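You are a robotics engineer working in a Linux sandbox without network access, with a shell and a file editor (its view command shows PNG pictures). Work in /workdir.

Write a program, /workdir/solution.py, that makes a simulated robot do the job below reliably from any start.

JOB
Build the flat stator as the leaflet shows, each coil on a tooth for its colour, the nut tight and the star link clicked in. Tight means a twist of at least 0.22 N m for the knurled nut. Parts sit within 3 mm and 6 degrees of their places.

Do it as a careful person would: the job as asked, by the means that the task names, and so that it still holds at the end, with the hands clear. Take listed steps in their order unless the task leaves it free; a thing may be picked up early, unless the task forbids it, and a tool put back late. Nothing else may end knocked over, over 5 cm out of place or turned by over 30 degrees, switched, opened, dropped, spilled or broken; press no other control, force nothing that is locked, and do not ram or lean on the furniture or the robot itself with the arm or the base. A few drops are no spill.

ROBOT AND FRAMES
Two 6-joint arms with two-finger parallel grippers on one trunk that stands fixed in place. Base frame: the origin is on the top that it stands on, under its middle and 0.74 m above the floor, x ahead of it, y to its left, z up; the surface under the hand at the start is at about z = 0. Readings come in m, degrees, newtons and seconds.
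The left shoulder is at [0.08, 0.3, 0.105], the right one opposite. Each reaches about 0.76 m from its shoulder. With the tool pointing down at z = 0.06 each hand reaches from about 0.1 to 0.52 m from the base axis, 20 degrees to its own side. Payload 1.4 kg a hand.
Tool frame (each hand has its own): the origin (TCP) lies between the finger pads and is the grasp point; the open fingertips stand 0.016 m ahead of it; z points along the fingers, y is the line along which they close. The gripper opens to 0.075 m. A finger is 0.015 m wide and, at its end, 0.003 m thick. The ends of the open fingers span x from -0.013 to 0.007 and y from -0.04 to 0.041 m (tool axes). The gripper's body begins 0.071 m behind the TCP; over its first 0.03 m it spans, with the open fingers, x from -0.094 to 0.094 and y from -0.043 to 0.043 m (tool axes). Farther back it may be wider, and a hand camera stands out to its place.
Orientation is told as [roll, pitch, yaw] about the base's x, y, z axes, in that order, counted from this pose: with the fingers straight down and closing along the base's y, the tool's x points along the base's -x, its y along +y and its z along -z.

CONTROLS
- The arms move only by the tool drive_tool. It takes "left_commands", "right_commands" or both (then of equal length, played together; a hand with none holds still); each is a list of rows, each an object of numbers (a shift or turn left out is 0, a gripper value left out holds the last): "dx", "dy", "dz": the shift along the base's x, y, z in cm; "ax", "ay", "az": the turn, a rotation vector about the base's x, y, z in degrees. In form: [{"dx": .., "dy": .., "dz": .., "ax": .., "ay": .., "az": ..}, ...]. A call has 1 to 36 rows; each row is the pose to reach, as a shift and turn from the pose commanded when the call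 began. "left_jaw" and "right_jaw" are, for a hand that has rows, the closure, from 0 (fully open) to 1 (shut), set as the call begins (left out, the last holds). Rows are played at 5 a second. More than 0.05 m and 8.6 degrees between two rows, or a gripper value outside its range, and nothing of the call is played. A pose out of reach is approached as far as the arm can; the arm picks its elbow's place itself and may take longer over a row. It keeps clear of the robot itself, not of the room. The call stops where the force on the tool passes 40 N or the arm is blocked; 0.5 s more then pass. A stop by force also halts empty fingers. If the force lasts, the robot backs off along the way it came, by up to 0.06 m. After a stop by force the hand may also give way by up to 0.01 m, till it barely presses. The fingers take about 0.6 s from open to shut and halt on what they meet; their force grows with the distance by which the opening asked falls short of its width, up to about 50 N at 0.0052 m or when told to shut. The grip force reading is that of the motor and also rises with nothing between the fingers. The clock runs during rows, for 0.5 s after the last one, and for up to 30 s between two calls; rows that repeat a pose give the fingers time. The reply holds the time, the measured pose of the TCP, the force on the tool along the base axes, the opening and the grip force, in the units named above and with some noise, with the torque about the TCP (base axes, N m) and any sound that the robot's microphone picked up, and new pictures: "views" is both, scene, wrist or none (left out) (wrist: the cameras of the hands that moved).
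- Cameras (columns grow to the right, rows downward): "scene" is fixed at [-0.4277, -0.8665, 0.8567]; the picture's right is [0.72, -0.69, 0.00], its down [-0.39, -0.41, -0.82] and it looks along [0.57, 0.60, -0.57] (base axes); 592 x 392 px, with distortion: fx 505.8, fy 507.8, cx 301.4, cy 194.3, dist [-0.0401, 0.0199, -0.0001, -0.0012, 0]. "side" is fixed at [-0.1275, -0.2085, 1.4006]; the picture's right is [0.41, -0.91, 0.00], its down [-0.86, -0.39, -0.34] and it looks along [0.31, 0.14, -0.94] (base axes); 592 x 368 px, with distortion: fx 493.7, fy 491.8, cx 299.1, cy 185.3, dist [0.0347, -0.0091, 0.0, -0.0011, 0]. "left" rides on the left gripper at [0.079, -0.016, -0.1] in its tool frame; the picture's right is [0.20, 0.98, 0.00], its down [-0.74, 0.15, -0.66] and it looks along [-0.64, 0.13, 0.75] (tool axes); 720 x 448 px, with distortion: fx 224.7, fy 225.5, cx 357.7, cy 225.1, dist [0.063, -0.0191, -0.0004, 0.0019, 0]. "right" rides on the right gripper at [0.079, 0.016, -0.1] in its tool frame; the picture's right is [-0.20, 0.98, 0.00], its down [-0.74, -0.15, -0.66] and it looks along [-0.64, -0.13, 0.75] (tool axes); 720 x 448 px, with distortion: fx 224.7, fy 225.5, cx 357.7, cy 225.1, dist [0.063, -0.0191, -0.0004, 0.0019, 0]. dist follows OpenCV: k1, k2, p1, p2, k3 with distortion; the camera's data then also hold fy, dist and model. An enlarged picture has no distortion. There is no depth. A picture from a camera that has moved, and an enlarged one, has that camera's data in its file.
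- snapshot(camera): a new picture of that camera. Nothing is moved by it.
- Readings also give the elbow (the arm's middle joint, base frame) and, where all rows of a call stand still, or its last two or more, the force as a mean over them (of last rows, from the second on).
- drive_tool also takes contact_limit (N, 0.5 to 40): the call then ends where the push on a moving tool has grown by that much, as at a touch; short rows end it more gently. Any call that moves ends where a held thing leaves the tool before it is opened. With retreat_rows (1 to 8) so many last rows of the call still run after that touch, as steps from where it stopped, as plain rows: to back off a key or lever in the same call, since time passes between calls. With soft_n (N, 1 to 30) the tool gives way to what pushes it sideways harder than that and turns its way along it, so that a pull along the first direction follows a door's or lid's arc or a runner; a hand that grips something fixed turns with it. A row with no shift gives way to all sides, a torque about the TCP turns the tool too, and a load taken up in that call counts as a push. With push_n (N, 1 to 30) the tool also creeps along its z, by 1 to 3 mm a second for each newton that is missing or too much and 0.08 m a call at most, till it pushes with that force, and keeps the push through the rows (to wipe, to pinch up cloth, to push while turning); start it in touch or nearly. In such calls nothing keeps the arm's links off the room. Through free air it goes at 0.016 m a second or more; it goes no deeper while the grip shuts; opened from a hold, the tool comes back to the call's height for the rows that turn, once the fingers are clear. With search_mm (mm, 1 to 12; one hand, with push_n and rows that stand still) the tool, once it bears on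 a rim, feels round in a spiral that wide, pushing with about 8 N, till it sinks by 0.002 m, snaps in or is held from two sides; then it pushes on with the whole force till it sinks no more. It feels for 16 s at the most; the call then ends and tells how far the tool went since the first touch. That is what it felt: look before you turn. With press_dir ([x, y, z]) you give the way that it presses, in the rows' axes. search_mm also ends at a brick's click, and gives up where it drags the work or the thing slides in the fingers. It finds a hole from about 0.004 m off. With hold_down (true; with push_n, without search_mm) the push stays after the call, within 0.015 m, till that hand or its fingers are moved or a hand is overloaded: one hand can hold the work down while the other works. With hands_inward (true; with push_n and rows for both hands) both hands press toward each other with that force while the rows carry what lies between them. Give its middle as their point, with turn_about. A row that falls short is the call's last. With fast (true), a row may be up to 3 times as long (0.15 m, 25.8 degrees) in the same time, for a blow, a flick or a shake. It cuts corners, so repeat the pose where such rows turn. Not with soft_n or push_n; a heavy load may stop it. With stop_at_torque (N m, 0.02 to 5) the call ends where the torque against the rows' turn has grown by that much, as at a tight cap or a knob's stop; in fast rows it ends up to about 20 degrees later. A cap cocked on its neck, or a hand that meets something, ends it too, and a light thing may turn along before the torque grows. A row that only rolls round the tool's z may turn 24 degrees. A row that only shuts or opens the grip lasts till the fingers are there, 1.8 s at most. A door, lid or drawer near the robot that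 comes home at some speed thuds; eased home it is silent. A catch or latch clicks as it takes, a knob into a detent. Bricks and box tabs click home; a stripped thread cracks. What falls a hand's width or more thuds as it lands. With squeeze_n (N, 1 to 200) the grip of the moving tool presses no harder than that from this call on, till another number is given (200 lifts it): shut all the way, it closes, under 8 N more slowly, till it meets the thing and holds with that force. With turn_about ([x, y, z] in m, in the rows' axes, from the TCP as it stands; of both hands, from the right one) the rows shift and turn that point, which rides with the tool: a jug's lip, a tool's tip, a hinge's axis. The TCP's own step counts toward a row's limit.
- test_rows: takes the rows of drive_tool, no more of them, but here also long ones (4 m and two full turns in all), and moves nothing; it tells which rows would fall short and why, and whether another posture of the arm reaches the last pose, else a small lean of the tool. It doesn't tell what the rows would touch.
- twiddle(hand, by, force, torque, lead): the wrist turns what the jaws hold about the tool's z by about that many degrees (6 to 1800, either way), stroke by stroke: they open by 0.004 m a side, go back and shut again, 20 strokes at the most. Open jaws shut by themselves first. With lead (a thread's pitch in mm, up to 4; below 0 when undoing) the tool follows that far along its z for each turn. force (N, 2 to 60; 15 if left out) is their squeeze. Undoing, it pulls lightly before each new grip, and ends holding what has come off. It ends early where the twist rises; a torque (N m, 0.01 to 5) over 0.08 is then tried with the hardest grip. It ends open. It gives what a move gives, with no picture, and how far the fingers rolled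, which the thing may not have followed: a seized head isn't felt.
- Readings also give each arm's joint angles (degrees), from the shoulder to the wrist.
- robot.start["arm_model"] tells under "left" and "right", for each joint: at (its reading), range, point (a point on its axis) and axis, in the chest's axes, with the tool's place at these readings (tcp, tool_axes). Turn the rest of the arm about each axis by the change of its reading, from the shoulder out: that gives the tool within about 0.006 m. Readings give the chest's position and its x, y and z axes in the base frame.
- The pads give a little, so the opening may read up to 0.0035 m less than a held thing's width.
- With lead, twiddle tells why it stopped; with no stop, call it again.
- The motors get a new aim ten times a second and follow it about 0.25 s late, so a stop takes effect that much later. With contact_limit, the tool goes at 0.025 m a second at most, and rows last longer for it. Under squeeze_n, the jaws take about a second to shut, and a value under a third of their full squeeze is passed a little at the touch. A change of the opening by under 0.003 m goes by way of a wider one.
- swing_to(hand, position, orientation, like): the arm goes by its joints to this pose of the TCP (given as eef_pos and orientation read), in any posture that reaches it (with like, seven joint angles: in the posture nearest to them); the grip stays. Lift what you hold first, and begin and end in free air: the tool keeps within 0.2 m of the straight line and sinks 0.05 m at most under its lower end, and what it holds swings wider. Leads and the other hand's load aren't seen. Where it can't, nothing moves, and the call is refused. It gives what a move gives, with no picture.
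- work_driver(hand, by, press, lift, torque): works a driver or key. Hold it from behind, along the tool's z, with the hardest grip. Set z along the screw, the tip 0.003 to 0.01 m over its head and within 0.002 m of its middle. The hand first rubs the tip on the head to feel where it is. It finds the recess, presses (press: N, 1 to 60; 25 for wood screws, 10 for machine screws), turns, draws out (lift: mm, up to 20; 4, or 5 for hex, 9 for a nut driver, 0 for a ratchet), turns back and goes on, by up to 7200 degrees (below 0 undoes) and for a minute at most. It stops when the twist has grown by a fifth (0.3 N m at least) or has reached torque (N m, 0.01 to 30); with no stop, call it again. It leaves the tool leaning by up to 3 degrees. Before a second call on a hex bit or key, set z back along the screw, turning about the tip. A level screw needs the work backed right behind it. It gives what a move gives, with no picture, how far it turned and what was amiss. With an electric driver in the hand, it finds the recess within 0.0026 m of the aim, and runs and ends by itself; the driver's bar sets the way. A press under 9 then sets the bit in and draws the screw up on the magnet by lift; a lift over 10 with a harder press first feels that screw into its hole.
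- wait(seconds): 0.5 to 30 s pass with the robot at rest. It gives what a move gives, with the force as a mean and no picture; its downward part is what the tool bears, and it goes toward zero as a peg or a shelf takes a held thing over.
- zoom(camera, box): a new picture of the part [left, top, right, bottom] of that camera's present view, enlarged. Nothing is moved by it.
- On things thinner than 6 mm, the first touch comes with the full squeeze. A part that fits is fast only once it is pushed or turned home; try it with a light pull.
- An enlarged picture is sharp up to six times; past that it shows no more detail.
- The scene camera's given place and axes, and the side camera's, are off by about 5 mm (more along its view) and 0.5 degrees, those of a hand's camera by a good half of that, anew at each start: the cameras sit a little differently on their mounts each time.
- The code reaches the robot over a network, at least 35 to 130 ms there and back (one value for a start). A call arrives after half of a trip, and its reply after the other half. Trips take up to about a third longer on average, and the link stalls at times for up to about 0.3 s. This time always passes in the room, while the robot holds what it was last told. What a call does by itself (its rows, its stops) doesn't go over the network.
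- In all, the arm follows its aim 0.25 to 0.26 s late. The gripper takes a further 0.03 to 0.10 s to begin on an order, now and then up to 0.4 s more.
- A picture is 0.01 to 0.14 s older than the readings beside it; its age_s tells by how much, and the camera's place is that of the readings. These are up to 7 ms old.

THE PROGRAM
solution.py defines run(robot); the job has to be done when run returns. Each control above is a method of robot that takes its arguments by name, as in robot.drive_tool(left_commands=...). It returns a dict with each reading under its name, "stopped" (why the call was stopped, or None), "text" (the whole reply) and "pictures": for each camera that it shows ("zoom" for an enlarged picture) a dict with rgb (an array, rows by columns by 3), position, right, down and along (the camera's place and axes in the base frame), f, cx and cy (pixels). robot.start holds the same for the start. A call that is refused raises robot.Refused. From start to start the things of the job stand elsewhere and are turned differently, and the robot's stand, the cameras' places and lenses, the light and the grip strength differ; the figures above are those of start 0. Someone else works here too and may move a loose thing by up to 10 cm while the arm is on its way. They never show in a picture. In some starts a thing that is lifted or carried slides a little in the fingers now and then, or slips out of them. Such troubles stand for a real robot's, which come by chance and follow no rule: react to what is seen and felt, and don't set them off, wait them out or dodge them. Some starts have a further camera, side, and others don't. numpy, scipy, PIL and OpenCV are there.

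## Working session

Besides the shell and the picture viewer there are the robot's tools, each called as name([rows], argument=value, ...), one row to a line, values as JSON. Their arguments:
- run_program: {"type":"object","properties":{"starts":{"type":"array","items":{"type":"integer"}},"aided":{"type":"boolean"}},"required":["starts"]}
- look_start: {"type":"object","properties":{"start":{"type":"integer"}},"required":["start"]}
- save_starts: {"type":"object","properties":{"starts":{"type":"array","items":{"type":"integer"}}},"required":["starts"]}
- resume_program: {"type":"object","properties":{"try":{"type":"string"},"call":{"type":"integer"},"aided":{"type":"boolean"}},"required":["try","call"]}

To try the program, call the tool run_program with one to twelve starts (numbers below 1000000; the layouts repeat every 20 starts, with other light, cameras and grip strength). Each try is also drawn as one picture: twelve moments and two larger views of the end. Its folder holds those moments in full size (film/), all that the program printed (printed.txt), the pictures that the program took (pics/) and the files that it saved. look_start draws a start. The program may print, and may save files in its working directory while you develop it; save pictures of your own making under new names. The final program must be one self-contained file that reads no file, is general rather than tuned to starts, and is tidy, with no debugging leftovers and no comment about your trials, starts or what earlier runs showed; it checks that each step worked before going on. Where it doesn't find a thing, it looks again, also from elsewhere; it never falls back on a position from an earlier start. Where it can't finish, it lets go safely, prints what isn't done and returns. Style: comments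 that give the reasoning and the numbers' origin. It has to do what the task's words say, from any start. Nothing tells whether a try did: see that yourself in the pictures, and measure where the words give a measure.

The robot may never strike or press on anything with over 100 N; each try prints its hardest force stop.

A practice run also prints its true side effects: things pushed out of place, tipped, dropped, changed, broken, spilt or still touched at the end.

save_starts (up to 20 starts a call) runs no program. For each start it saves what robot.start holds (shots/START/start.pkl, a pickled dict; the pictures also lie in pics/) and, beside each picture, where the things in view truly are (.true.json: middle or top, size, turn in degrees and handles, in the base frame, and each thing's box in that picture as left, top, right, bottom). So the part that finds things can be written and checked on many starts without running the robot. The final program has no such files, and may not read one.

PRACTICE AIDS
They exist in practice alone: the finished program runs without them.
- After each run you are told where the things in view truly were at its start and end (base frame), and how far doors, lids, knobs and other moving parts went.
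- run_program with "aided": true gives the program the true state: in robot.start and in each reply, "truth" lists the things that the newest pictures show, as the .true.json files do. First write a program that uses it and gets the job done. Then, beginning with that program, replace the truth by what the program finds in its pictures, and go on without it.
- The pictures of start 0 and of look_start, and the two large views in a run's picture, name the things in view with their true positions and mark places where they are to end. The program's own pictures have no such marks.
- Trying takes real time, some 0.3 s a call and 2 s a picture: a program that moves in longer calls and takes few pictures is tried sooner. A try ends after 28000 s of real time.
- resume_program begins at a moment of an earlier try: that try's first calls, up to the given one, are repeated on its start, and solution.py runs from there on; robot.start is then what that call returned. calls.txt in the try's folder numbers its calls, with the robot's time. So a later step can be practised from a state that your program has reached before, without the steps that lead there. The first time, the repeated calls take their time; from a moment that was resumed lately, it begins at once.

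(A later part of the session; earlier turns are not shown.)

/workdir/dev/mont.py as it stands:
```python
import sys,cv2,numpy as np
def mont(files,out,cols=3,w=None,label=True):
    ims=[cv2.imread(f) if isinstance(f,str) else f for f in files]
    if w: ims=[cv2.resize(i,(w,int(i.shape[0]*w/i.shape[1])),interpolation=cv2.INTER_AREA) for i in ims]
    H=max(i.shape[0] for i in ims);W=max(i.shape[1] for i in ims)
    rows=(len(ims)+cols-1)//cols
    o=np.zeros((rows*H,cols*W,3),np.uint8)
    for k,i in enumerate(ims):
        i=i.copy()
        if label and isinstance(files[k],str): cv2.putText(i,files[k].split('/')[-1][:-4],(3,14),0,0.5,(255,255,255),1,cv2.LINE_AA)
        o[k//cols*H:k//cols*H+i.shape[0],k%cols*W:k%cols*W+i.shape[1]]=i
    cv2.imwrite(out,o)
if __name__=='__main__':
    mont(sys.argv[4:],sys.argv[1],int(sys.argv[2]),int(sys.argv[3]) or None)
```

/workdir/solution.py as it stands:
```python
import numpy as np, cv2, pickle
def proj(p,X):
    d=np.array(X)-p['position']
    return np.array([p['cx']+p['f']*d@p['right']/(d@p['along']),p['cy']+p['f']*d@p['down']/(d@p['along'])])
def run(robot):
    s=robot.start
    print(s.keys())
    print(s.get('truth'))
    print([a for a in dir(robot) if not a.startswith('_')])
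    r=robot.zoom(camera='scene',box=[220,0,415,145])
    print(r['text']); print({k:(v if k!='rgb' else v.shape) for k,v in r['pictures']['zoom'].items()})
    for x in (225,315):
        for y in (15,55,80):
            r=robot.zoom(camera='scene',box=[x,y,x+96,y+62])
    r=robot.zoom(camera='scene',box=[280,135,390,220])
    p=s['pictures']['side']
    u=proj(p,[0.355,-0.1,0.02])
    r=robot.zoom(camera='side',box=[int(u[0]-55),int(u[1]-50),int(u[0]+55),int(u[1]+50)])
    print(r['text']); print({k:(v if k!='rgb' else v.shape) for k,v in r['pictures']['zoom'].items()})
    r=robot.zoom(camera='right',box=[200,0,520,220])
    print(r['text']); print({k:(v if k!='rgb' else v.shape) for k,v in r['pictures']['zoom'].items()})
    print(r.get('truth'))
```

View /workdir/dev/m.png

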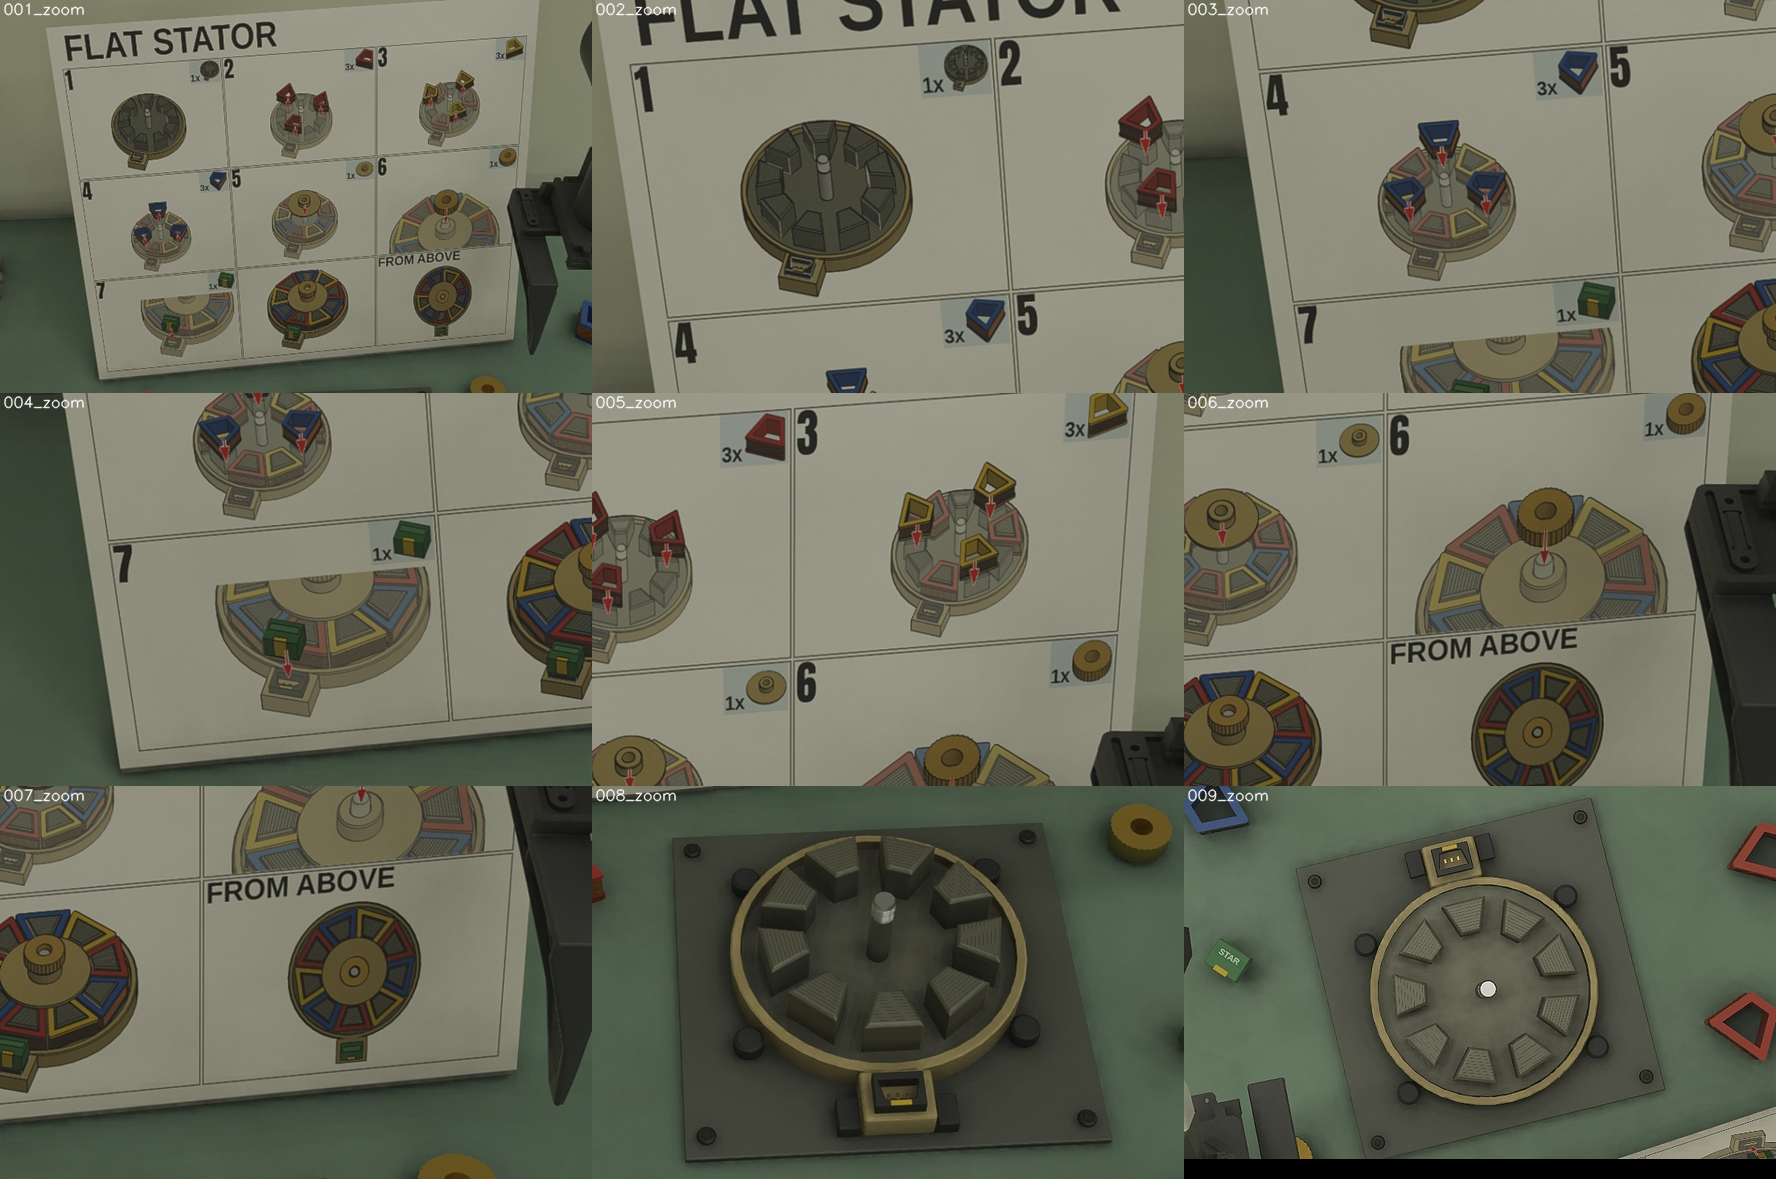

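```bash
cd /workdir; cat > dev/k0.py <<'E'
import pickle,numpy as np
from scipy.spatial.transform import Rotation as Rot
np.set_printoptions(precision=4,suppress=True,linewidth=160)
# bring each start's arm model to a common reference posture
ref=np.array([0,0,0,90,90,90,0.])
for side in ('left','right'):
  A=[]
  for s in range(20):
    st=pickle.load(open(f'shots/{s}/start.pkl','rb'));m=st['arm_model'][side]
    T=np.eye(4);P=[];X=[]
    for i in range(7):
        a=np.array(m['axis'][i]);p=np.array(m['point'][i])
        P.append(T[:3,:3]@p+T[:3,3]);X.append(T[:3,:3]@a)
        if i==2: continue
        R=Rot.from_rotvec(a/np.linalg.norm(a)*np.radians(ref[i]-m['at'][i])).as_matrix()
        M=np.eye(4);M[:3,:3]=R;M[:3,3]=p-R@p;T=T@M
    tcp=T[:3,:3]@m['tcp']+T[:3,3];ax=(T[:3,:3]@np.array(m['tool_axes']).T).T
    A.append(np.vstack([P,X,tcp,ax]))
    if side=='right': print(s,st['chest position'],st['right_eef_pos'],st['left_eef_pos'],st['right_orientation'],st['pictures']['right']['f'],st['pictures']['right']['dist'],st['pictures']['right']['rgb'].shape,st['pictures']['scene']['rgb'].shape)
  A=np.array(A);print(side);print(np.hstack([A.mean(0),A.std(0)]))
for s in range(0,20,4):
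    st=pickle.load(open(f'shots/{s}/start.pkl','rb'))
    for side in ('left','right'):
        m=st['arm_model'][side];R=np.array(m['tool_axes']).T;p=st['pictures'][side]
        print(s,side,R.T@(p['position']-st[side+'_eef_pos']),R.T@p['right'],R.T@p['along'],p['cx'],p['cy'])
E
python3 dev/k0.py
```

```text
left
[[ 0.06    0.3    -0.0409  0.      0.      0.    ]
 [ 0.08    0.3     0.      0.      0.      0.    ]
 [ 0.08    0.3     0.      0.      0.      0.    ]
 [ 0.08    0.3     0.264   0.      0.      0.    ]
 [ 0.325   0.3     0.324   0.      0.      0.    ]
 [ 0.3645  0.3     0.25    0.      0.      0.    ]
 [ 0.325   0.3     0.2147  0.      0.      0.    ]
 [ 0.      0.     -1.      0.      0.      0.    ]
 [-0.      1.      0.      0.0001  0.      0.    ]
 [ 0.      0.      0.      0.      0.      0.    ]
 [-0.      1.     -0.      0.0001  0.      0.    ]
 [-0.      1.     -0.      0.0001  0.      0.    ]
 [ 1.      0.     -0.      0.      0.0001  0.0001]
 [ 0.      0.      1.      0.0001  0.0001  0.    ]
 [ 0.281   0.3     0.0837  0.      0.      0.    ]
 [-1.     -0.      0.      0.      0.0001  0.0001]
 [-0.      1.     -0.      0.0001  0.      0.0001]
 [-0.     -0.     -1.      0.0001  0.0001  0.    ]]
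0 [0.0001, -0.0001, 0.1049] [0.397, -0.2974, 0.1314] [0.397, 0.2972, 0.1323] [0.3, 0.1, -0.3] 224.7 [ 0.063  -0.0191 -0.0004  0.0019  0.    ] (448, 720, 3) (392, 592, 3)
1 [0.0001, 0.0002, 0.105] [0.3993, -0.2978, 0.1308] [0.3973, 0.2973, 0.1327] [0.4, -0.3, 0.3] 224.7 [ 0.063  -0.0191 -0.0004  0.0019  0.    ] (448, 720, 3) (392, 592, 3)
2 [0.0, 0.0002, 0.105] [0.3987, -0.2973, 0.1312] [0.3988, 0.2974, 0.1226] [0.3, -0.3, -0.3] 224.7 [ 0.063  -0.0191 -0.0004  0.0019  0.    ] (448, 720, 3) (392, 592, 3)
3 [0.0, -0.0003, 0.105] [0.3995, -0.2975, 0.1307] [0.3985, 0.2974, 0.1354] [0.3, -0.4, -0.3] 224.7 [ 0.063  -0.0191 -0.0004  0.0019  0.    ] (448, 720, 3) (392, 592, 3)
4 [0.0, 0.0, 0.105] [0.3987, -0.2972, 0.1311] [0.3988, 0.2976, 0.1325] [0.3, -0.2, -0.3] 224.7 [ 0.063  -0.0191 -0.0004  0.0019  0.    ] (448, 720, 3) (392, 592, 3)
5 [0.0001, -0.0002, 0.105] [0.3985, -0.2979, 0.1309] [0.3984, 0.2979, 0.1316] [0.2, -0.2, -0.4] 224.7 [ 0.063  -0.0191 -0.0004  0.0019  0.    ] (448, 720, 3) (392, 592, 3)
6 [-0.0001, -0.0, 0.1049] [0.3992, -0.2979, 0.131] [0.3976, 0.2972, 0.1317] [0.2, -0.4, -0.3] 224.7 [ 0.063  -0.0191 -0.0004  0.0019  0.    ] (448, 720, 3) (392, 592, 3)
7 [0.0002, 0.0, 0.1052] [0.3989, -0.298, 0.1311] [0.3991, 0.2975, 0.1321] [0.3, -0.3, 0.5] 224.7 [ 0.063  -0.0191 -0.0004  0.0019  0.    ] (448, 720, 3) (392, 592, 3)
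8 [0.0001, -0.0, 0.1051] [0.3991, -0.2975, 0.1311] [0.3987, 0.2977, 0.1328] [0.2, -0.4, -0.2] 224.7 [ 0.063  -0.0191 -0.0004  0.0019  0.    ] (448, 720, 3) (392, 592, 3)
9 [-0.0001, -0.0001, 0.1051] [0.3991, -0.297, 0.131] [0.3983, 0.2969, 0.132] [0.3, -0.3, -0.5] 224.7 [ 0.063  -0.0191 -0.0004  0.0019  0.    ] (448, 720, 3) (392, 592, 3)
10 [0.0001, -0.0001, 0.1051] [0.3988, -0.2975, 0.1309] [0.3985, 0.2973, 0.1361] [0.4, -0.3, -0.3] 224.7 [ 0.063  -0.0191 -0.0004  0.0019  0.    ] (448, 720, 3) (392, 592, 3)
11 [0.0, 0.0001, 0.1051] [0.3995, -0.2977, 0.1307] [0.3968, 0.2976, 0.1324] [0.2, -0.4, -0.1] 224.7 [ 0.063  -0.0191 -0.0004  0.0019  0.    ] (448, 720, 3) (392, 592, 3)
12 [-0.0001, -0.0, 0.105] [0.3979, -0.2977, 0.1309] [0.3989, 0.2969, 0.132] [0.3, -0.1, -0.3] 224.7 [ 0.063  -0.0191 -0.0004  0.0019  0.    ] (448, 720, 3) (392, 592, 3)
13 [0.0002, -0.0, 0.1051] [0.3974, -0.2975, 0.1316] [0.3984, 0.2973, 0.1338] [0.3, 0.1, -0.3] 224.7 [ 0.063  -0.0191 -0.0004  0.0019  0.    ] (448, 720, 3) (392, 592, 3)
14 [-0.0, 0.0001, 0.1051] [0.399, -0.2975, 0.1312] [0.3993, 0.297, 0.1194] [0.2, -0.3, -0.2] 224.7 [ 0.063  -0.0191 -0.0004  0.0019  0.    ] (448, 720, 3) (392, 592, 3)
15 [0.0, 0.0001, 0.1052] [0.3972, -0.2975, 0.1314] [0.3995, 0.2972, 0.1205] [0.3, 0.1, -0.2] 224.7 [ 0.063  -0.0191 -0.0004  0.0019  0.    ] (448, 720, 3) (392, 592, 3)
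16 [-0.0001, 0.0001, 0.1052] [0.3987, -0.2976, 0.1309] [0.3992, 0.2971, 0.1318] [0.3, -0.2, -0.4] 224.7 [ 0.063  -0.0191 -0.0004  0.0019  0.    ] (448, 720, 3) (392, 592, 3)
17 [0.0001, 0.0002, 0.1051] [0.3975, -0.2974, 0.1313] [0.4, 0.297, 0.1136] [0.3, 0.1, -0.4] 224.7 [ 0.063  -0.0191 -0.0004  0.0019  0.    ] (448, 720, 3) (392, 592, 3)
18 [-0.0001, -0.0001, 0.1049] [0.3986, -0.2978, 0.1311] [0.3992, 0.2974, 0.1319] [0.2, -0.2, -0.2] 224.7 [ 0.063  -0.0191 -0.0004  0.0019  0.    ] (448, 720, 3) (392, 592, 3)
19 [-0.0001, -0.0001, 0.1051] [0.3987, -0.2972, 0.1311] [0.3995, 0.2971, 0.1186] [0.3, -0.3, -0.3] 224.7 [ 0.063  -0.0191 -0.0004  0.0019  0.    ] (448, 720, 3) (392, 592, 3)
right
[[ 0.06   -0.3    -0.0409  0.      0.      0.    ]
 [ 0.08   -0.3     0.      0.      0.      0.    ]
 [ 0.08   -0.3     0.      0.      0.      0.    ]
 [ 0.08   -0.3     0.264   0.      0.      0.    ]
 [ 0.325  -0.3     0.324   0.      0.      0.    ]
 [ 0.3645 -0.3     0.25    0.      0.      0.    ]
 [ 0.325  -0.3     0.2147  0.      0.      0.    ]
 [ 0.      0.      1.      0.      0.      0.    ]
 [ 0.      1.      0.      0.0001  0.      0.    ]
 [ 0.      0.      0.      0.      0.      0.    ]
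 [ 0.      1.     -0.      0.0001  0.      0.    ]
 [ 0.      1.     -0.      0.0001  0.      0.    ]
 [-1.      0.      0.      0.      0.0001  0.0001]
 [-0.      0.     -1.      0.0001  0.0001  0.    ]
 [ 0.281  -0.3     0.0837  0.      0.      0.    ]
 [-1.     -0.     -0.      0.      0.0001  0.0001]
 [-0.      1.      0.      0.0001  0.      0.0001]
 [-0.      0.     -1.      0.0001  0.0001  0.    ]]
0 left [ 0.0785 -0.0171 -0.1005] [0.2031 0.9793 0.0007] [-0.6431  0.1328  0.7542] 357.7 225.1
0 right [ 0.0786  0.0155 -0.1014] [-0.203   0.9793  0.0008] [-0.6432 -0.1341  0.7539] 357.7 225.1
4 left [ 0.0792 -0.0174 -0.1005] [0.2025 0.9794 0.0008] [-0.6431  0.1324  0.7542] 357.7 225.1
4 right [ 0.0792  0.0153 -0.1016] [-0.2034  0.9791  0.0005] [-0.6428 -0.134   0.7542] 357.7 225.1
8 left [ 0.078  -0.0159 -0.1004] [0.2037 0.979  0.0007] [-0.6449  0.1336  0.7525] 357.7 225.1
8 right [ 0.0776  0.0163 -0.1015] [-0.202   0.9794 -0.0005] [-0.6451 -0.1327  0.7526] 357.7 225.1
12 left [ 0.0781 -0.0158 -0.1003] [ 0.2024  0.9794 -0.0016] [-0.6424  0.1339  0.7546] 357.7 225.1
12 right [ 0.078   0.0166 -0.1014] [-0.2031  0.9791 -0.001 ] [-0.6424 -0.1325  0.7548] 357.7 225.1
16 left [ 0.0782 -0.0169 -0.1006] [ 0.2022  0.9794 -0.0008] [-0.6433  0.1334  0.7539] 357.7 225.1
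16 right [ 0.0781  0.0154 -0.1019] [-0.2036  0.979  -0.0011] [-0.6431 -0.1329  0.7543] 357.7 225.1
```

```bash
cd /workdir; mkdir -p src exp; cat > src/a_geom.py <<'E'
import math

import cv2
import numpy as np
from scipy.spatial.transform import Rotation

MM = 0.001
DEG = math.pi / 180


# ------------------------------------------------------------------ poses

def pose(xyz=(0, 0, 0), rot=None):
    out = np.eye(4)
    out[:3, 3] = xyz
    if rot is not None:
        out[:3, :3] = rot
    return out


def rot_of(vector):
    return cv2.Rodrigues(np.asarray(vector, float).reshape(3, 1))[0]


def vector_of(rot):
    return Rotation.from_matrix(rot[:3, :3]).as_rotvec()


def rot_z(angle):
    c, s = math.cos(angle), math.sin(angle)
    return np.array([[c, -s, 0], [s, c, 0], [0, 0, 1.0]])


def flat(x, y, z=0.0, yaw=0.0):
    """Pose of something that stands upright."""
    return pose((x, y, z), rot_z(yaw))


def inv(frame):
    return pose(-frame[:3, :3].T @ frame[:3, 3], frame[:3, :3].T)


def carry(frame, points):
    """Points given in `frame`, told in the frame's parent."""
    return np.asarray(points, float) @ frame[:3, :3].T + frame[:3, 3]


def yaw_of(frame):
    return math.atan2(frame[1, 0] - frame[0, 1], frame[0, 0] + frame[1, 1])


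def tilt_of(frame):
    return math.acos(min(1.0, max(-1.0, frame[2, 2])))


def wrap(angle):
    return (angle + math.pi) % (2 * math.pi) - math.pi


def norm(vector):
    return float(np.linalg.norm(vector))


def gap(a, b):
    """Shift and turn (six numbers, parent axes) that take pose a to pose b."""
    return np.concatenate([b[:3, 3] - a[:3, 3], vector_of(b[:3, :3] @ a[:3, :3].T)])


def moved(frame, step):
    """The pose shifted and turned about its own origin; the reverse of gap()."""
    return pose(frame[:3, 3] + step[:3], rot_of(step[3:6]) @ frame[:3, :3])


def raised(frame, height):
    return pose((0, 0, height)) @ frame


TOOL_DOWN = np.diag([-1.0, 1.0, -1.0])      # the tool's axes at orientation [0, 0, 0]
E
cat > dev/explib.py <<'E'
import pickle,time
class Log:
    def __init__(s,robot):
        s._r=robot; s.start=robot.start; s.Refused=robot.Refused; s.calls=[('start',{},s._strip(robot.start))]
    def _strip(s,r):
        o=dict(r); o['pictures']={c:{k:v for k,v in p.items() if k!='rgb'} for c,p in r.get('pictures',{}).items()}; return o
    def __getattr__(s,name):
        def f(**kw):
            t=time.time()
            try: r=getattr(s._r,name)(**kw)
            except s.Refused as e:
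                s.calls.append((name,kw,{'refused':str(e)})); raise
            o=s._strip(r); o['wall']=time.time()-t
            s.calls.append((name,kw,o)); return r
        return f
    def save(s): pickle.dump(s.calls,open('log.pkl','wb'))
def tool(x,y,z,yaw=0,pitch=0,roll=0):
    return pose((x,y,z),Rotation.from_euler('xyz',[roll,pitch,yaw],degrees=True).as_matrix()@TOOL_DOWN)
class XArm:
    def __init__(s,robot,side):
        s.r=robot;s.side=side;s.last=robot.start;s.cmd=s.read()
    def read(s):
        o=s.last[s.side+'_orientation'];return tool(*s.last[s.side+'_eef_pos'],o[2],o[1],o[0])
    def swing(s,T):
        s.last=s.r.swing_to(hand=s.side,position=[float(v) for v in T[:3,3]],orientation=[float(v) for v in Rotation.from_matrix(T[:3,:3]@TOOL_DOWN).as_euler('xyz',degrees=True)]);s.cmd=T;return s.last
    def row(s,T):
        g=gap(s.cmd,T);return dict(zip(('dx','dy','dz','ax','ay','az'),[float(v) for v in np.r_[g[:3]*100,g[3:]/DEG]]))
    def go(s,T,step=0.03,turn=7,hold=0,jaw=None,**kw):
        g=gap(s.cmd,T);n=int(max(1,math.ceil(max(norm(g[:3])/step,norm(g[3:])/DEG/turn))))
        rows=[s.row(moved(s.cmd,g*(i+1)/n)) for i in range(n)]
        rows+=rows[-1:]*hold
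        if jaw is not None: kw[s.side+'_jaw']=jaw
        s.last=s.r.drive_tool(**{s.side+'_commands':rows},**kw);s.cmd=T
        return s.last
    def say(s,tag=''):
        g=gap(s.cmd,s.read());L=s.last
        print(tag,'t',L['t'],'err mm',(g[:3]/MM).round(1),'deg',(g[3:]/DEG).round(1),'F',L[s.side+'_force'],'q',L[s.side+'_joint angles'],'w',L[s.side+'_width'],L['stopped'] or '')
    def zoom(s,z,c=(360,224)):
        w,h=360/z/1.05,224/z/1.05
        return s.r.zoom(camera=s.side,box=[int(c[0]-w),int(c[1]-h),int(c[0]+w),int(c[1]+h)])['pictures']['zoom']
def proj0(p,X):
    d=np.array(X)-p['position']
    return np.array([p['cx']+p['f']*d@p['right']/(d@p['along']),p['cy']+p['f']*d@p['down']/(d@p['along'])])
def fixzoom(robot,cam,X,z=6):
    u=proj0(robot.start['pictures'][cam],X);w,h=296/z/1.05,184/z/1.05
    return robot.zoom(camera=cam,box=[int(u[0]-w),int(u[1]-h),int(u[0]+w),int(u[1]+h)])
def run(robot):
    robot=Log(robot)
    try: main(robot)
    finally: robot.save()
E
cat > exp/e1.py <<'E'
def main(robot):
    R=XArm(robot,'right');L=XArm(robot,'left')
    print(R.swing(tool(0.36,-0.28,0.10,0))['text']);R.say()
    c=np.array([0.3685,-0.1])
    for x,y,z,yaw,pitch,zm in [(0.40,-0.08,0.10,30,10,2),(0.40,-0.08,0.10,30,30,2),(0.37,-0.07,0.085,90,0,1.6),(0.37,-0.05,0.085,90,25,1.6),(0.345,-0.08,0.085,135,0,1.6),(0.38,-0.13,0.085,-60,0,1.6),(0.38,-0.14,0.085,-60,25,1.6),(0.39,-0.1,0.085,0,0,1.6)]:
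        r=R.go(tool(x,y,z,yaw,pitch),hold=1);R.say()
        p=robot.snapshot(camera='right')['pictures']['right']
        u=proj0(p,[c[0]-0.005,c[1],0.025]);u[1]=max(u[1],224/zm)
        R.zoom(zm,u)
    print(r['text'])
    for z in (3,):
        R.zoom(z,proj0(p,[c[0]+0.03,c[1],0.025]))
    fixzoom(robot,'scene',R.read()[:3,3]+[0,0,0.02],5)
    # socket
    for x,y,z,yaw,pitch in [(0.30,-0.1,0.06,0,0),(0.30,-0.1,0.06,0,30),(0.28,-0.09,0.05,90,0),(0.27,-0.09,0.05,150,0)]:
        R.go(raised(R.cmd,0.085-R.cmd[2,3]));R.go(tool(x,y,0.085,yaw,pitch));R.go(tool(x,y,z,yaw,pitch),hold=1);R.say()
        p=robot.snapshot(camera='right')['pictures']['right']
        R.zoom(5,proj0(p,[0.279,-0.1,0.025]))
        if yaw==90: fixzoom(robot,'scene',R.read()[:3,3]+[0,0,0.06],3)
    R.go(raised(R.cmd,0.04))
    # link
    for yaw,pitch in [(88,0),(0,0),(-90,0),(0,35)]:
        R.go(tool(0.307,-0.263,0.06,yaw,pitch),hold=1);R.say()
        p=robot.snapshot(camera='right')['pictures']['right']
        R.zoom(6,proj0(p,[0.307,-0.263,0.012]))
    # coil
    for yaw,pitch in [(72,0),(-18,0),(-108,0),(-18,35)]:
        R.go(tool(0.303,-0.421,0.06,yaw,pitch),hold=1);R.say()
        p=robot.snapshot(camera='right')['pictures']['right']
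        R.zoom(4.5,proj0(p,[0.303,-0.421,0.012]))
    R.go(tool(0.44,-0.3,0.06,0,0),hold=1);R.say()
    p=robot.snapshot(camera='right')['pictures']['right']
    R.zoom(5,proj0(p,[0.448,-0.256,0.007]))
    L.swing(tool(0.44,0.32,0.06,0));L.say()
    p=robot.snapshot(camera='left')['pictures']['left']
    L.zoom(3.5,proj0(p,[0.452,0.323,0.007]))
    R.go(tool(0.22,-0.12,0.08,90,0),hold=1);R.say()
    for j in (0,0.5,1):
        R.go(R.cmd,jaw=j,hold=4);R.say();R.zoom(2)
        fixzoom(robot,'scene',R.read()[:3,3]+[0,0.01,0.02],5)
E
cat src/a_geom.py dev/explib.py exp/e1.py > solution.py
```

```text
(no output)
```

run_program(starts=[15], aided=true)

```text
start 15: the program ran to its end; ended at 70 s after 89 calls; force stops 0; side effects: none; picture: runs/003_start15/film.png
truly, at the start (base frame, m): coil middle [0.322, 0.112, 0.01], turned -28.0 degrees; coil middle [0.516, -0.454, 0.01], turned -63.0 degrees; coil middle [0.209, 0.179, 0.01], turned -61.0 degrees; coil middle [0.303, -0.421, 0.01], turned 162.0 degrees; coil middle [0.35, 0.274, 0.01], turned -149.0 degrees; coil middle [0.202, -0.25, 0.01], turned 108.0 degrees; coil middle [0.431, 0.069, 0.01], turned -49.0 degrees; coil middle [0.164, 0.004, 0.01], turned 93.0 degrees; coil middle [0.531, -0.384, 0.01], turned -39.0 degrees; clamp disc middle [0.452, 0.323, 0.008], turned 48.0 degrees; knurled nut middle [0.448, -0.256, 0.007], turned 6.0 degrees; star link middle [0.307, -0.263, 0.012], turned 43.0 degrees; stator core middle [0.355, -0.1, 0.031], turned -90.0 degrees; work gloves middle [0.624, 0.348, 0.013], turned -82.0 degrees; leaflet middle [0.6, -0.082, 0.133], turned -86.0 degrees
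truly, at the end (base frame, m): coil middle [0.322, 0.112, 0.01], turned -28.0 degrees; coil middle [0.516, -0.454, 0.01], turned -63.0 degrees; coil middle [0.209, 0.179, 0.01], turned -61.0 degrees; coil middle [0.303, -0.421, 0.01], turned 162.0 degrees; coil middle [0.35, 0.274, 0.01], turned -149.0 degrees; coil middle [0.202, -0.25, 0.01], turned 108.0 degrees; coil middle [0.431, 0.069, 0.01], turned -49.0 degrees; coil middle [0.164, 0.004, 0.01], turned 93.0 degrees; coil middle [0.531, -0.384, 0.01], turned -39.0 degrees; clamp disc middle [0.452, 0.323, 0.008], turned 48.0 degrees; knurled nut middle [0.448, -0.256, 0.007], turned 6.0 degrees; star link middle [0.307, -0.263, 0.012], turned 43.0 degrees; work gloves middle [0.624, 0.348, 0.013], turned -82.0 degrees; stator core middle [0.355, -0.1, 0.031], turned -90.0 degrees; leaflet middle [0.6, -0.082, 0.133], turned -86.0 degrees
52]
chest axes: [[1.0, 0.0, 0.0], [0.0, 1.0, 0.0], [0.0, 0.0, 1.0]]
head pan, tilt: [-3.3, 57.3]
 t 18.2 err mm [-56.7 -37.6  -1. ] deg [ 29.   -4.5 141.2] F [-0.4, -0.9, 1.4] q [37.4, 2.2, 0.0, 116.9, 70.9, 69.9, -107.9] w 0.0747 
 t 21.4 err mm [-58.4 -39.   -4.9] deg [ 79.3 -11.  120.6] F [-1.6, 0.4, 1.0] q [32.8, 13.4, 0.0, 108.6, 81.9, 64.0, -114.7] w 0.0747 
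 t 24.4 err mm [-40.1 -48.9  -3.5] deg [24.8 25.8 53.5] F [1.1, -0.1, 1.6] q [33.2, 13.4, 0.0, 110.5, 80.0, 64.6, -117.4] w 0.0747 
 t 27.7 err mm [-30.5 -46.3  -3.1] deg [ 8.3 33.2 -4.2] F [0.1, -0.8, 1.0] q [33.8, 13.5, 0.0, 110.3, 79.9, 64.6, -117.4] w 0.0747 
 t 31.5 err mm [-29.7 -46.2  -3.9] deg [32.7  8.3 -3.8] F [-1.5, 0.4, -1.2] q [-14.4, 2.8, 0.0, 119.5, 74.4, 60.3, -102.9] w 0.0747 
 t 35.1 err mm [-30.1 -47.3  -3.4] deg [  9.6 -32.8  -4. ] F [2.5, -2.3, 1.0] q [-13.2, -31.5, 0.0, 146.5, 33.9, 75.0, -4.9] w 0.0747 
 t 38.7 err mm [-31.2 -46.5  -4.3] deg [-32.5  -9.3  -3.8] F [-1.4, -2.2, -0.2] q [13.0, -15.4, 0.0, 134.9, 59.8, 123.8, 106.7] w 0.0747 
 t 42.5 err mm [-29.9 -48.3  -5.4] deg [  4.7 -33.1  -9. ] F [-3.7, 0.4, -0.4] q [-8.1, 2.2, 0.0, 119.3, 60.9, 83.0, -1.1] w 0.0747 
 t 45.9 err mm [-26.7 -46.4  -3.3] deg [33.8 -1.3 -4.8] F [-1.2, 2.8, -0.3] q [-45.1, 19.0, 0.0, 100.5, 83.9, 64.9, -117.4] w 0.0747 
 t 49.5 err mm [-29.9 -46.6  -4.5] deg [ -1.1 -34.3  -4. ] F [1.2, -2.5, 0.1] q [-49.2, -12.6, 0.0, 134.7, 32.1, 66.4, -21.6] w 0.0747 
 t 53.0 err mm [-29.9 -48.3  -4.2] deg [-33.9   0.9  -4.2] F [-2.7, 0.7, -0.7] q [-28.6, -10.9, 0.0, 132.2, 42.9, 120.4, 79.4] w 0.0747 
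 t 56.8 err mm [-29.8 -48.6  -4.2] deg [ -5.6 -32.8  -9.4] F [-0.8, 0.4, -1.3] q [-40.0, 15.3, 0.0, 103.9, 65.1, 83.7, -14.8] w 0.0747 
 t 59.2 err mm [-31.2 -46.7  -4.3] deg [  9.3 -32.6  -4.1] F [2.0, -1.0, 0.5] q [-14.0, 2.3, 0.0, 121.9, 25.1, 75.0, -5.6] w 0.0747 
 t 60.3 err mm [-0.9 -0.5  0.7] deg [0.1 0.2 0.1] F [-5.1, -0.7, -1.7] q [-2.6, 35.4, 0.0, 72.8, 72.0, 90.1, -2.5] w 0.075 
 t 63.9 err mm [-29.8 -47.   -4.7] deg [32.6  9.3 -4.3] F [-2.7, 0.2, -0.1] q [26.9, -23.3, 0.0, 135.6, 58.9, 57.1, -56.1] w 0.0747 
 t 65.5 err mm [-29.7 -47.   -4.6] deg [32.6  9.3 -4.3] F [-1.1, -0.2, -0.2] q [26.9, -23.3, 0.0, 135.6, 58.9, 57.1, -56.1] w 0.0747 
 t 67.5 err mm [-30.2 -46.7  -4.4] deg [32.7  9.2 -4.1] F [2.1, -0.9, 1.0] q [27.1, -23.5, 0.0, 135.7, 58.9, 57.1, -56.0] w 0.0382 
 t 69.5 err mm [-30.1 -46.7  -4.3] deg [32.7  9.2 -4.1] F [0.7, 0.1, 0.0] q [27.1, -23.5, 0.0, 135.7, 58.9, 57.1, -56.1] w 0.0001
```

```bash
cd /workdir; d=$(ls -d runs/* | tail -1); ls $d $d/pics | tr '\n' ' ' | sed 's/[0-9a-z_]*\.json//g'; cat $d/printed.txt
```

```text
runs/003_start15: calls.txt film film.png log.pkl pics printed.txt solution.py  runs/003_start15/pics:  000_left.png  000_right.png  000_scene.png  000_side.png  003_right.png  004_zoom.png  006_right.png  007_zoom.png  010_right.png  011_zoom.png  013_right.png  014_zoom.png  016_right.png  017_zoom.png  020_right.png  021_zoom.png  023_right.png  024_zoom.png  026_right.png  027_zoom.png  028_zoom.png  029_zoom.png  034_right.png  035_zoom.png  039_right.png  040_zoom.png  045_right.png  046_zoom.png  047_zoom.png  051_right.png  052_zoom.png  056_right.png  057_zoom.png  059_right.png  060_zoom.png  063_right.png  064_zoom.png  066_right.png  067_zoom.png  070_right.png  071_zoom.png  073_right.png  074_zoom.png  077_right.png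  078_zoom.png  080_right.png  081_zoom.png  084_right.png  085_zoom.png  087_left.png  088_zoom.png  092_zoom.png  093_zoom.png  095_zoom.png  096_zoom.png  098_zoom.png  099_zoom.png t: 1.0
left_eef_pos: [0.3995, 0.297, 0.1205]
left_orientation: [-0.3, -0.4, 0.2]
left_force: [-0.8, 0.2, -0.6]
left_ft_torque: [-0.02, 0.02, 0.02]
left_width: 0.075
left_gripper_force: 0.0
left_joint angles: [0.3, 24.6, 0.0, 75.5, 79.5, 89.7, 0.5]
left_elbow: [0.1913, 0.3002, 0.3459]
right_eef_pos: [0.36, -0.2805, 0.0995]
right_orientation: [0.3, 0.3, 0.0]
right_force: [4.0, -0.4, 1.2]
right_ft_torque: [0.01, 0.03, 0.04]
right_width: 0.0747
right_gripper_force: 0.0
right_joint angles: [3.1, 16.3, 0.0, 91.8, 72.2, 89.7, 3.1]
right_elbow: [0.1525, -0.2943, 0.3598]
chest position: [0.0, 0.0001, 0.1052]
chest axes: [[1.0, 0.0, 0.0], [0.0, 1.0, 0.0], [0.0, 0.0, 1.0]]
head pan, tilt: [-3.3, 57.3]
 t 1.0 err mm [ 0.  -0.5 -0.5] deg [ 0.3  0.3 -0. ] F [4.0, -0.4, 1.2] q [3.1, 16.3, 0.0, 91.8, 72.2, 89.7, 3.1] w 0.0747 
 t 2.9 err mm [-13.9 -59.1  -0.9] deg [ 1.  -3.2 -8.5] F [-6.0, -3.0, -1.7] q [25.7, 38.3, 0.0, 60.8, 87.6, 90.0, 4.3] w 0.0747 
 t 3.9 err mm [-15.2 -60.4  -3.3] deg [  9.4 -20.8  -8.3] F [-2.5, 0.1, -0.7] q [25.7, 38.4, 0.0, 61.4, 87.4, 90.1, 4.3] w 0.0747 
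 t 6.9 err mm [-15.  -59.   -3.3] deg [22.5  2.2 -8.9] F [2.7, 1.0, 0.8] q [25.9, 12.1, 0.0, 100.4, 57.6, 69.6, -53.3] w 0.0747 
 t 8.7 err mm [-15.1 -57.9  -1.8] deg [23.2 -1.3 -8.1] F [-4.2, -2.8, -0.4] q [38.5, 26.4, 0.0, 81.8, 73.3, 91.1, -43.4] w 0.0747 
 t 11.3 err mm [-14.8 -58.1  -4. ] deg [14.4 17.3 -8.4] F [3.7, 1.5, 0.9] q [27.3, 15.1, 0.0, 96.7, 75.7, 68.7, -100.6] w 0.0747 
 t 12.7 err mm [-46.  -11.3  -2.3] deg [ -24.7   20.3 -154.7] F [-2.5, -0.2, -1.7] q [27.1, 18.4, 0.0, 92.4, 82.8, 71.3, -117.7] w 0.0747 
 t 13.7 err mm [-47.1  -0.8  -2.9] deg [ -47.3   45.9 -146. ] F [1.9, 1.6, 0.5] q [27.2, 18.3, 0.0, 92.6, 82.7, 71.2, -117.6] w 0.0747 
 t 14.7 err mm [-57.5 -39.8  -3.2] deg [ 29.5  -4.8 140.5] F [3.7, 0.8, 0.5] q [27.5, 18.2, 0.0, 92.8, 82.5, 71.4, -117.6] w 0.0747 
t: 14.7
left_eef_pos: [0.3995, 0.297, 0.1205]
left_orientation: [-0.3, -0.4, 0.2]
left_force: [-0.1, -0.7, 0.8]
left_ft_torque: [0.0, -0.03, 0.0]
left_width: 0.075
left_gripper_force: 0.1
left_joint angles: [0.3, 24.6, 0.0, 75.5, 79.5, 89.7, 0.5]
left_elbow: [0.1913, 0.3002, 0.3459]
right_eef_pos: [0.3325, -0.1398, 0.0818]
right_orientation: [3.9, -22.5, 142.1]
right_force: [3.7, 0.8, 0.5]
right_ft_torque: [-0.01, 0.01, -0.02]
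right_width: 0.0747
right_gripper_force: 0.1
right_joint angles: [27.5, 18.2, 0.0, 92.8, 82.5, 71.4, -117.6]
right_elbow: [0.1494, -0.2547, 0.3568]
right hand out of reach, approached as far as the arm can: row 1 (row 1: joint 6 at its end (1 is at the shoulder); short by 0.003 m and 5.0 degrees)
right joints allow a turn about the tool's z of: [240.0, 0.0]
chest position: [0.0, 0.0001, 0.1052]
chest axes: [[1.0, 0.0, 0.0], [0.0, 1.0, 0.0], [0.0, 0.0, 1.0]]
head pan, tilt: [-3.3, 57.3]
 t 18.2 err mm [-56.7 -37.6  -1. ] deg [ 29.   -4.5 141.2] F [-0.4, -0.9, 1.4] q [37.4, 2.2, 0.0, 116.9, 70.9, 69.9, -107.9] w 0.0747 
 t 21.4 err mm [-58.4 -39.   -4.9] deg [ 79.3 -11.  120.6] F [-1.6, 0.4, 1.0] q [32.8, 13.4, 0.0, 108.6, 81.9, 64.0, -114.7] w 0.0747 
 t 24.4 err mm [-40.1 -48.9  -3.5] deg [24.8 25.8 53.5] F [1.1, -0.1, 1.6] q [33.2, 13.4, 0.0, 110.5, 80.0, 64.6, -117.4] w 0.0747 
 t 27.7 err mm [-30.5 -46.3  -3.1] deg [ 8.3 33.2 -4.2] F [0.1, -0.8, 1.0] q [33.8, 13.5, 0.0, 110.3, 79.9, 64.6, -117.4] w 0.0747 
 t 31.5 err mm [-29.7 -46.2  -3.9] deg [32.7  8.3 -3.8] F [-1.5, 0.4, -1.2] q [-14.4, 2.8, 0.0, 119.5, 74.4, 60.3, -102.9] w 0.0747 
 t 35.1 err mm [-30.1 -47.3  -3.4] deg [  9.6 -32.8  -4. ] F [2.5, -2.3, 1.0] q [-13.2, -31.5, 0.0, 146.5, 33.9, 75.0, -4.9] w 0.0747 
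 t 38.7 err mm [-31.2 -46.5  -4.3] deg [-32.5  -9.3  -3.8] F [-1.4, -2.2, -0.2] q [13.0, -15.4, 0.0, 134.9, 59.8, 123.8, 106.7] w 0.0747 
 t 42.5 err mm [-29.9 -48.3  -5.4] deg [  4.7 -33.1  -9. ] F [-3.7, 0.4, -0.4] q [-8.1, 2.2, 0.0, 119.3, 60.9, 83.0, -1.1] w 0.0747 
 t 45.9 err mm [-26.7 -46.4  -3.3] deg [33.8 -1.3 -4.8] F [-1.2, 2.8, -0.3] q [-45.1, 19.0, 0.0, 100.5, 83.9, 64.9, -117.4] w 0.0747 
 t 49.5 err mm [-29.9 -46.6  -4.5] deg [ -1.1 -34.3  -4. ] F [1.2, -2.5, 0.1] q [-49.2, -12.6, 0.0, 134.7, 32.1, 66.4, -21.6] w 0.0747 
 t 53.0 err mm [-29.9 -48.3  -4.2] deg [-33.9   0.9  -4.2] F [-2.7, 0.7, -0.7] q [-28.6, -10.9, 0.0, 132.2, 42.9, 120.4, 79.4] w 0.0747 
 t 56.8 err mm [-29.8 -48.6  -4.2] deg [ -5.6 -32.8  -9.4] F [-0.8, 0.4, -1.3] q [-40.0, 15.3, 0.0, 103.9, 65.1, 83.7, -14.8] w 0.0747 
 t 59.2 err mm [-31.2 -46.7  -4.3] deg [  9.3 -32.6  -4.1] F [2.0, -1.0, 0.5] q [-14.0, 2.3, 0.0, 121.9, 25.1, 75.0, -5.6] w 0.0747 
 t 60.3 err mm [-0.9 -0.5  0.7] deg [0.1 0.2 0.1] F [-5.1, -0.7, -1.7] q [-2.6, 35.4, 0.0, 72.8, 72.0, 90.1, -2.5] w 0.075 
 t 63.9 err mm [-29.8 -47.   -4.7] deg [32.6  9.3 -4.3] F [-2.7, 0.2, -0.1] q [26.9, -23.3, 0.0, 135.6, 58.9, 57.1, -56.1] w 0.0747 
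 t 65.5 err mm [-29.7 -47.   -4.6] deg [32.6  9.3 -4.3] F [-1.1, -0.2, -0.2] q [26.9, -23.3, 0.0, 135.6, 58.9, 57.1, -56.1] w 0.0747 
 t 67.5 err mm [-30.2 -46.7  -4.4] deg [32.7  9.2 -4.1] F [2.1, -0.9, 1.0] q [27.1, -23.5, 0.0, 135.7, 58.9, 57.1, -56.0] w 0.0382 
 t 69.5 err mm [-30.1 -46.7  -4.3] deg [32.7  9.2 -4.1] F [0.7, 0.1, 0.0] q [27.1, -23.5, 0.0, 135.7, 58.9, 57.1, -56.1] w 0.0001 
```

```bash
cd /workdir; p=runs/003_start15/pics; python3 dev/mont.py dev/m.png 3 600 $p/{011,017,027,029,047,093,092,095,098}_zoom.png
```

```text
(no output)
```

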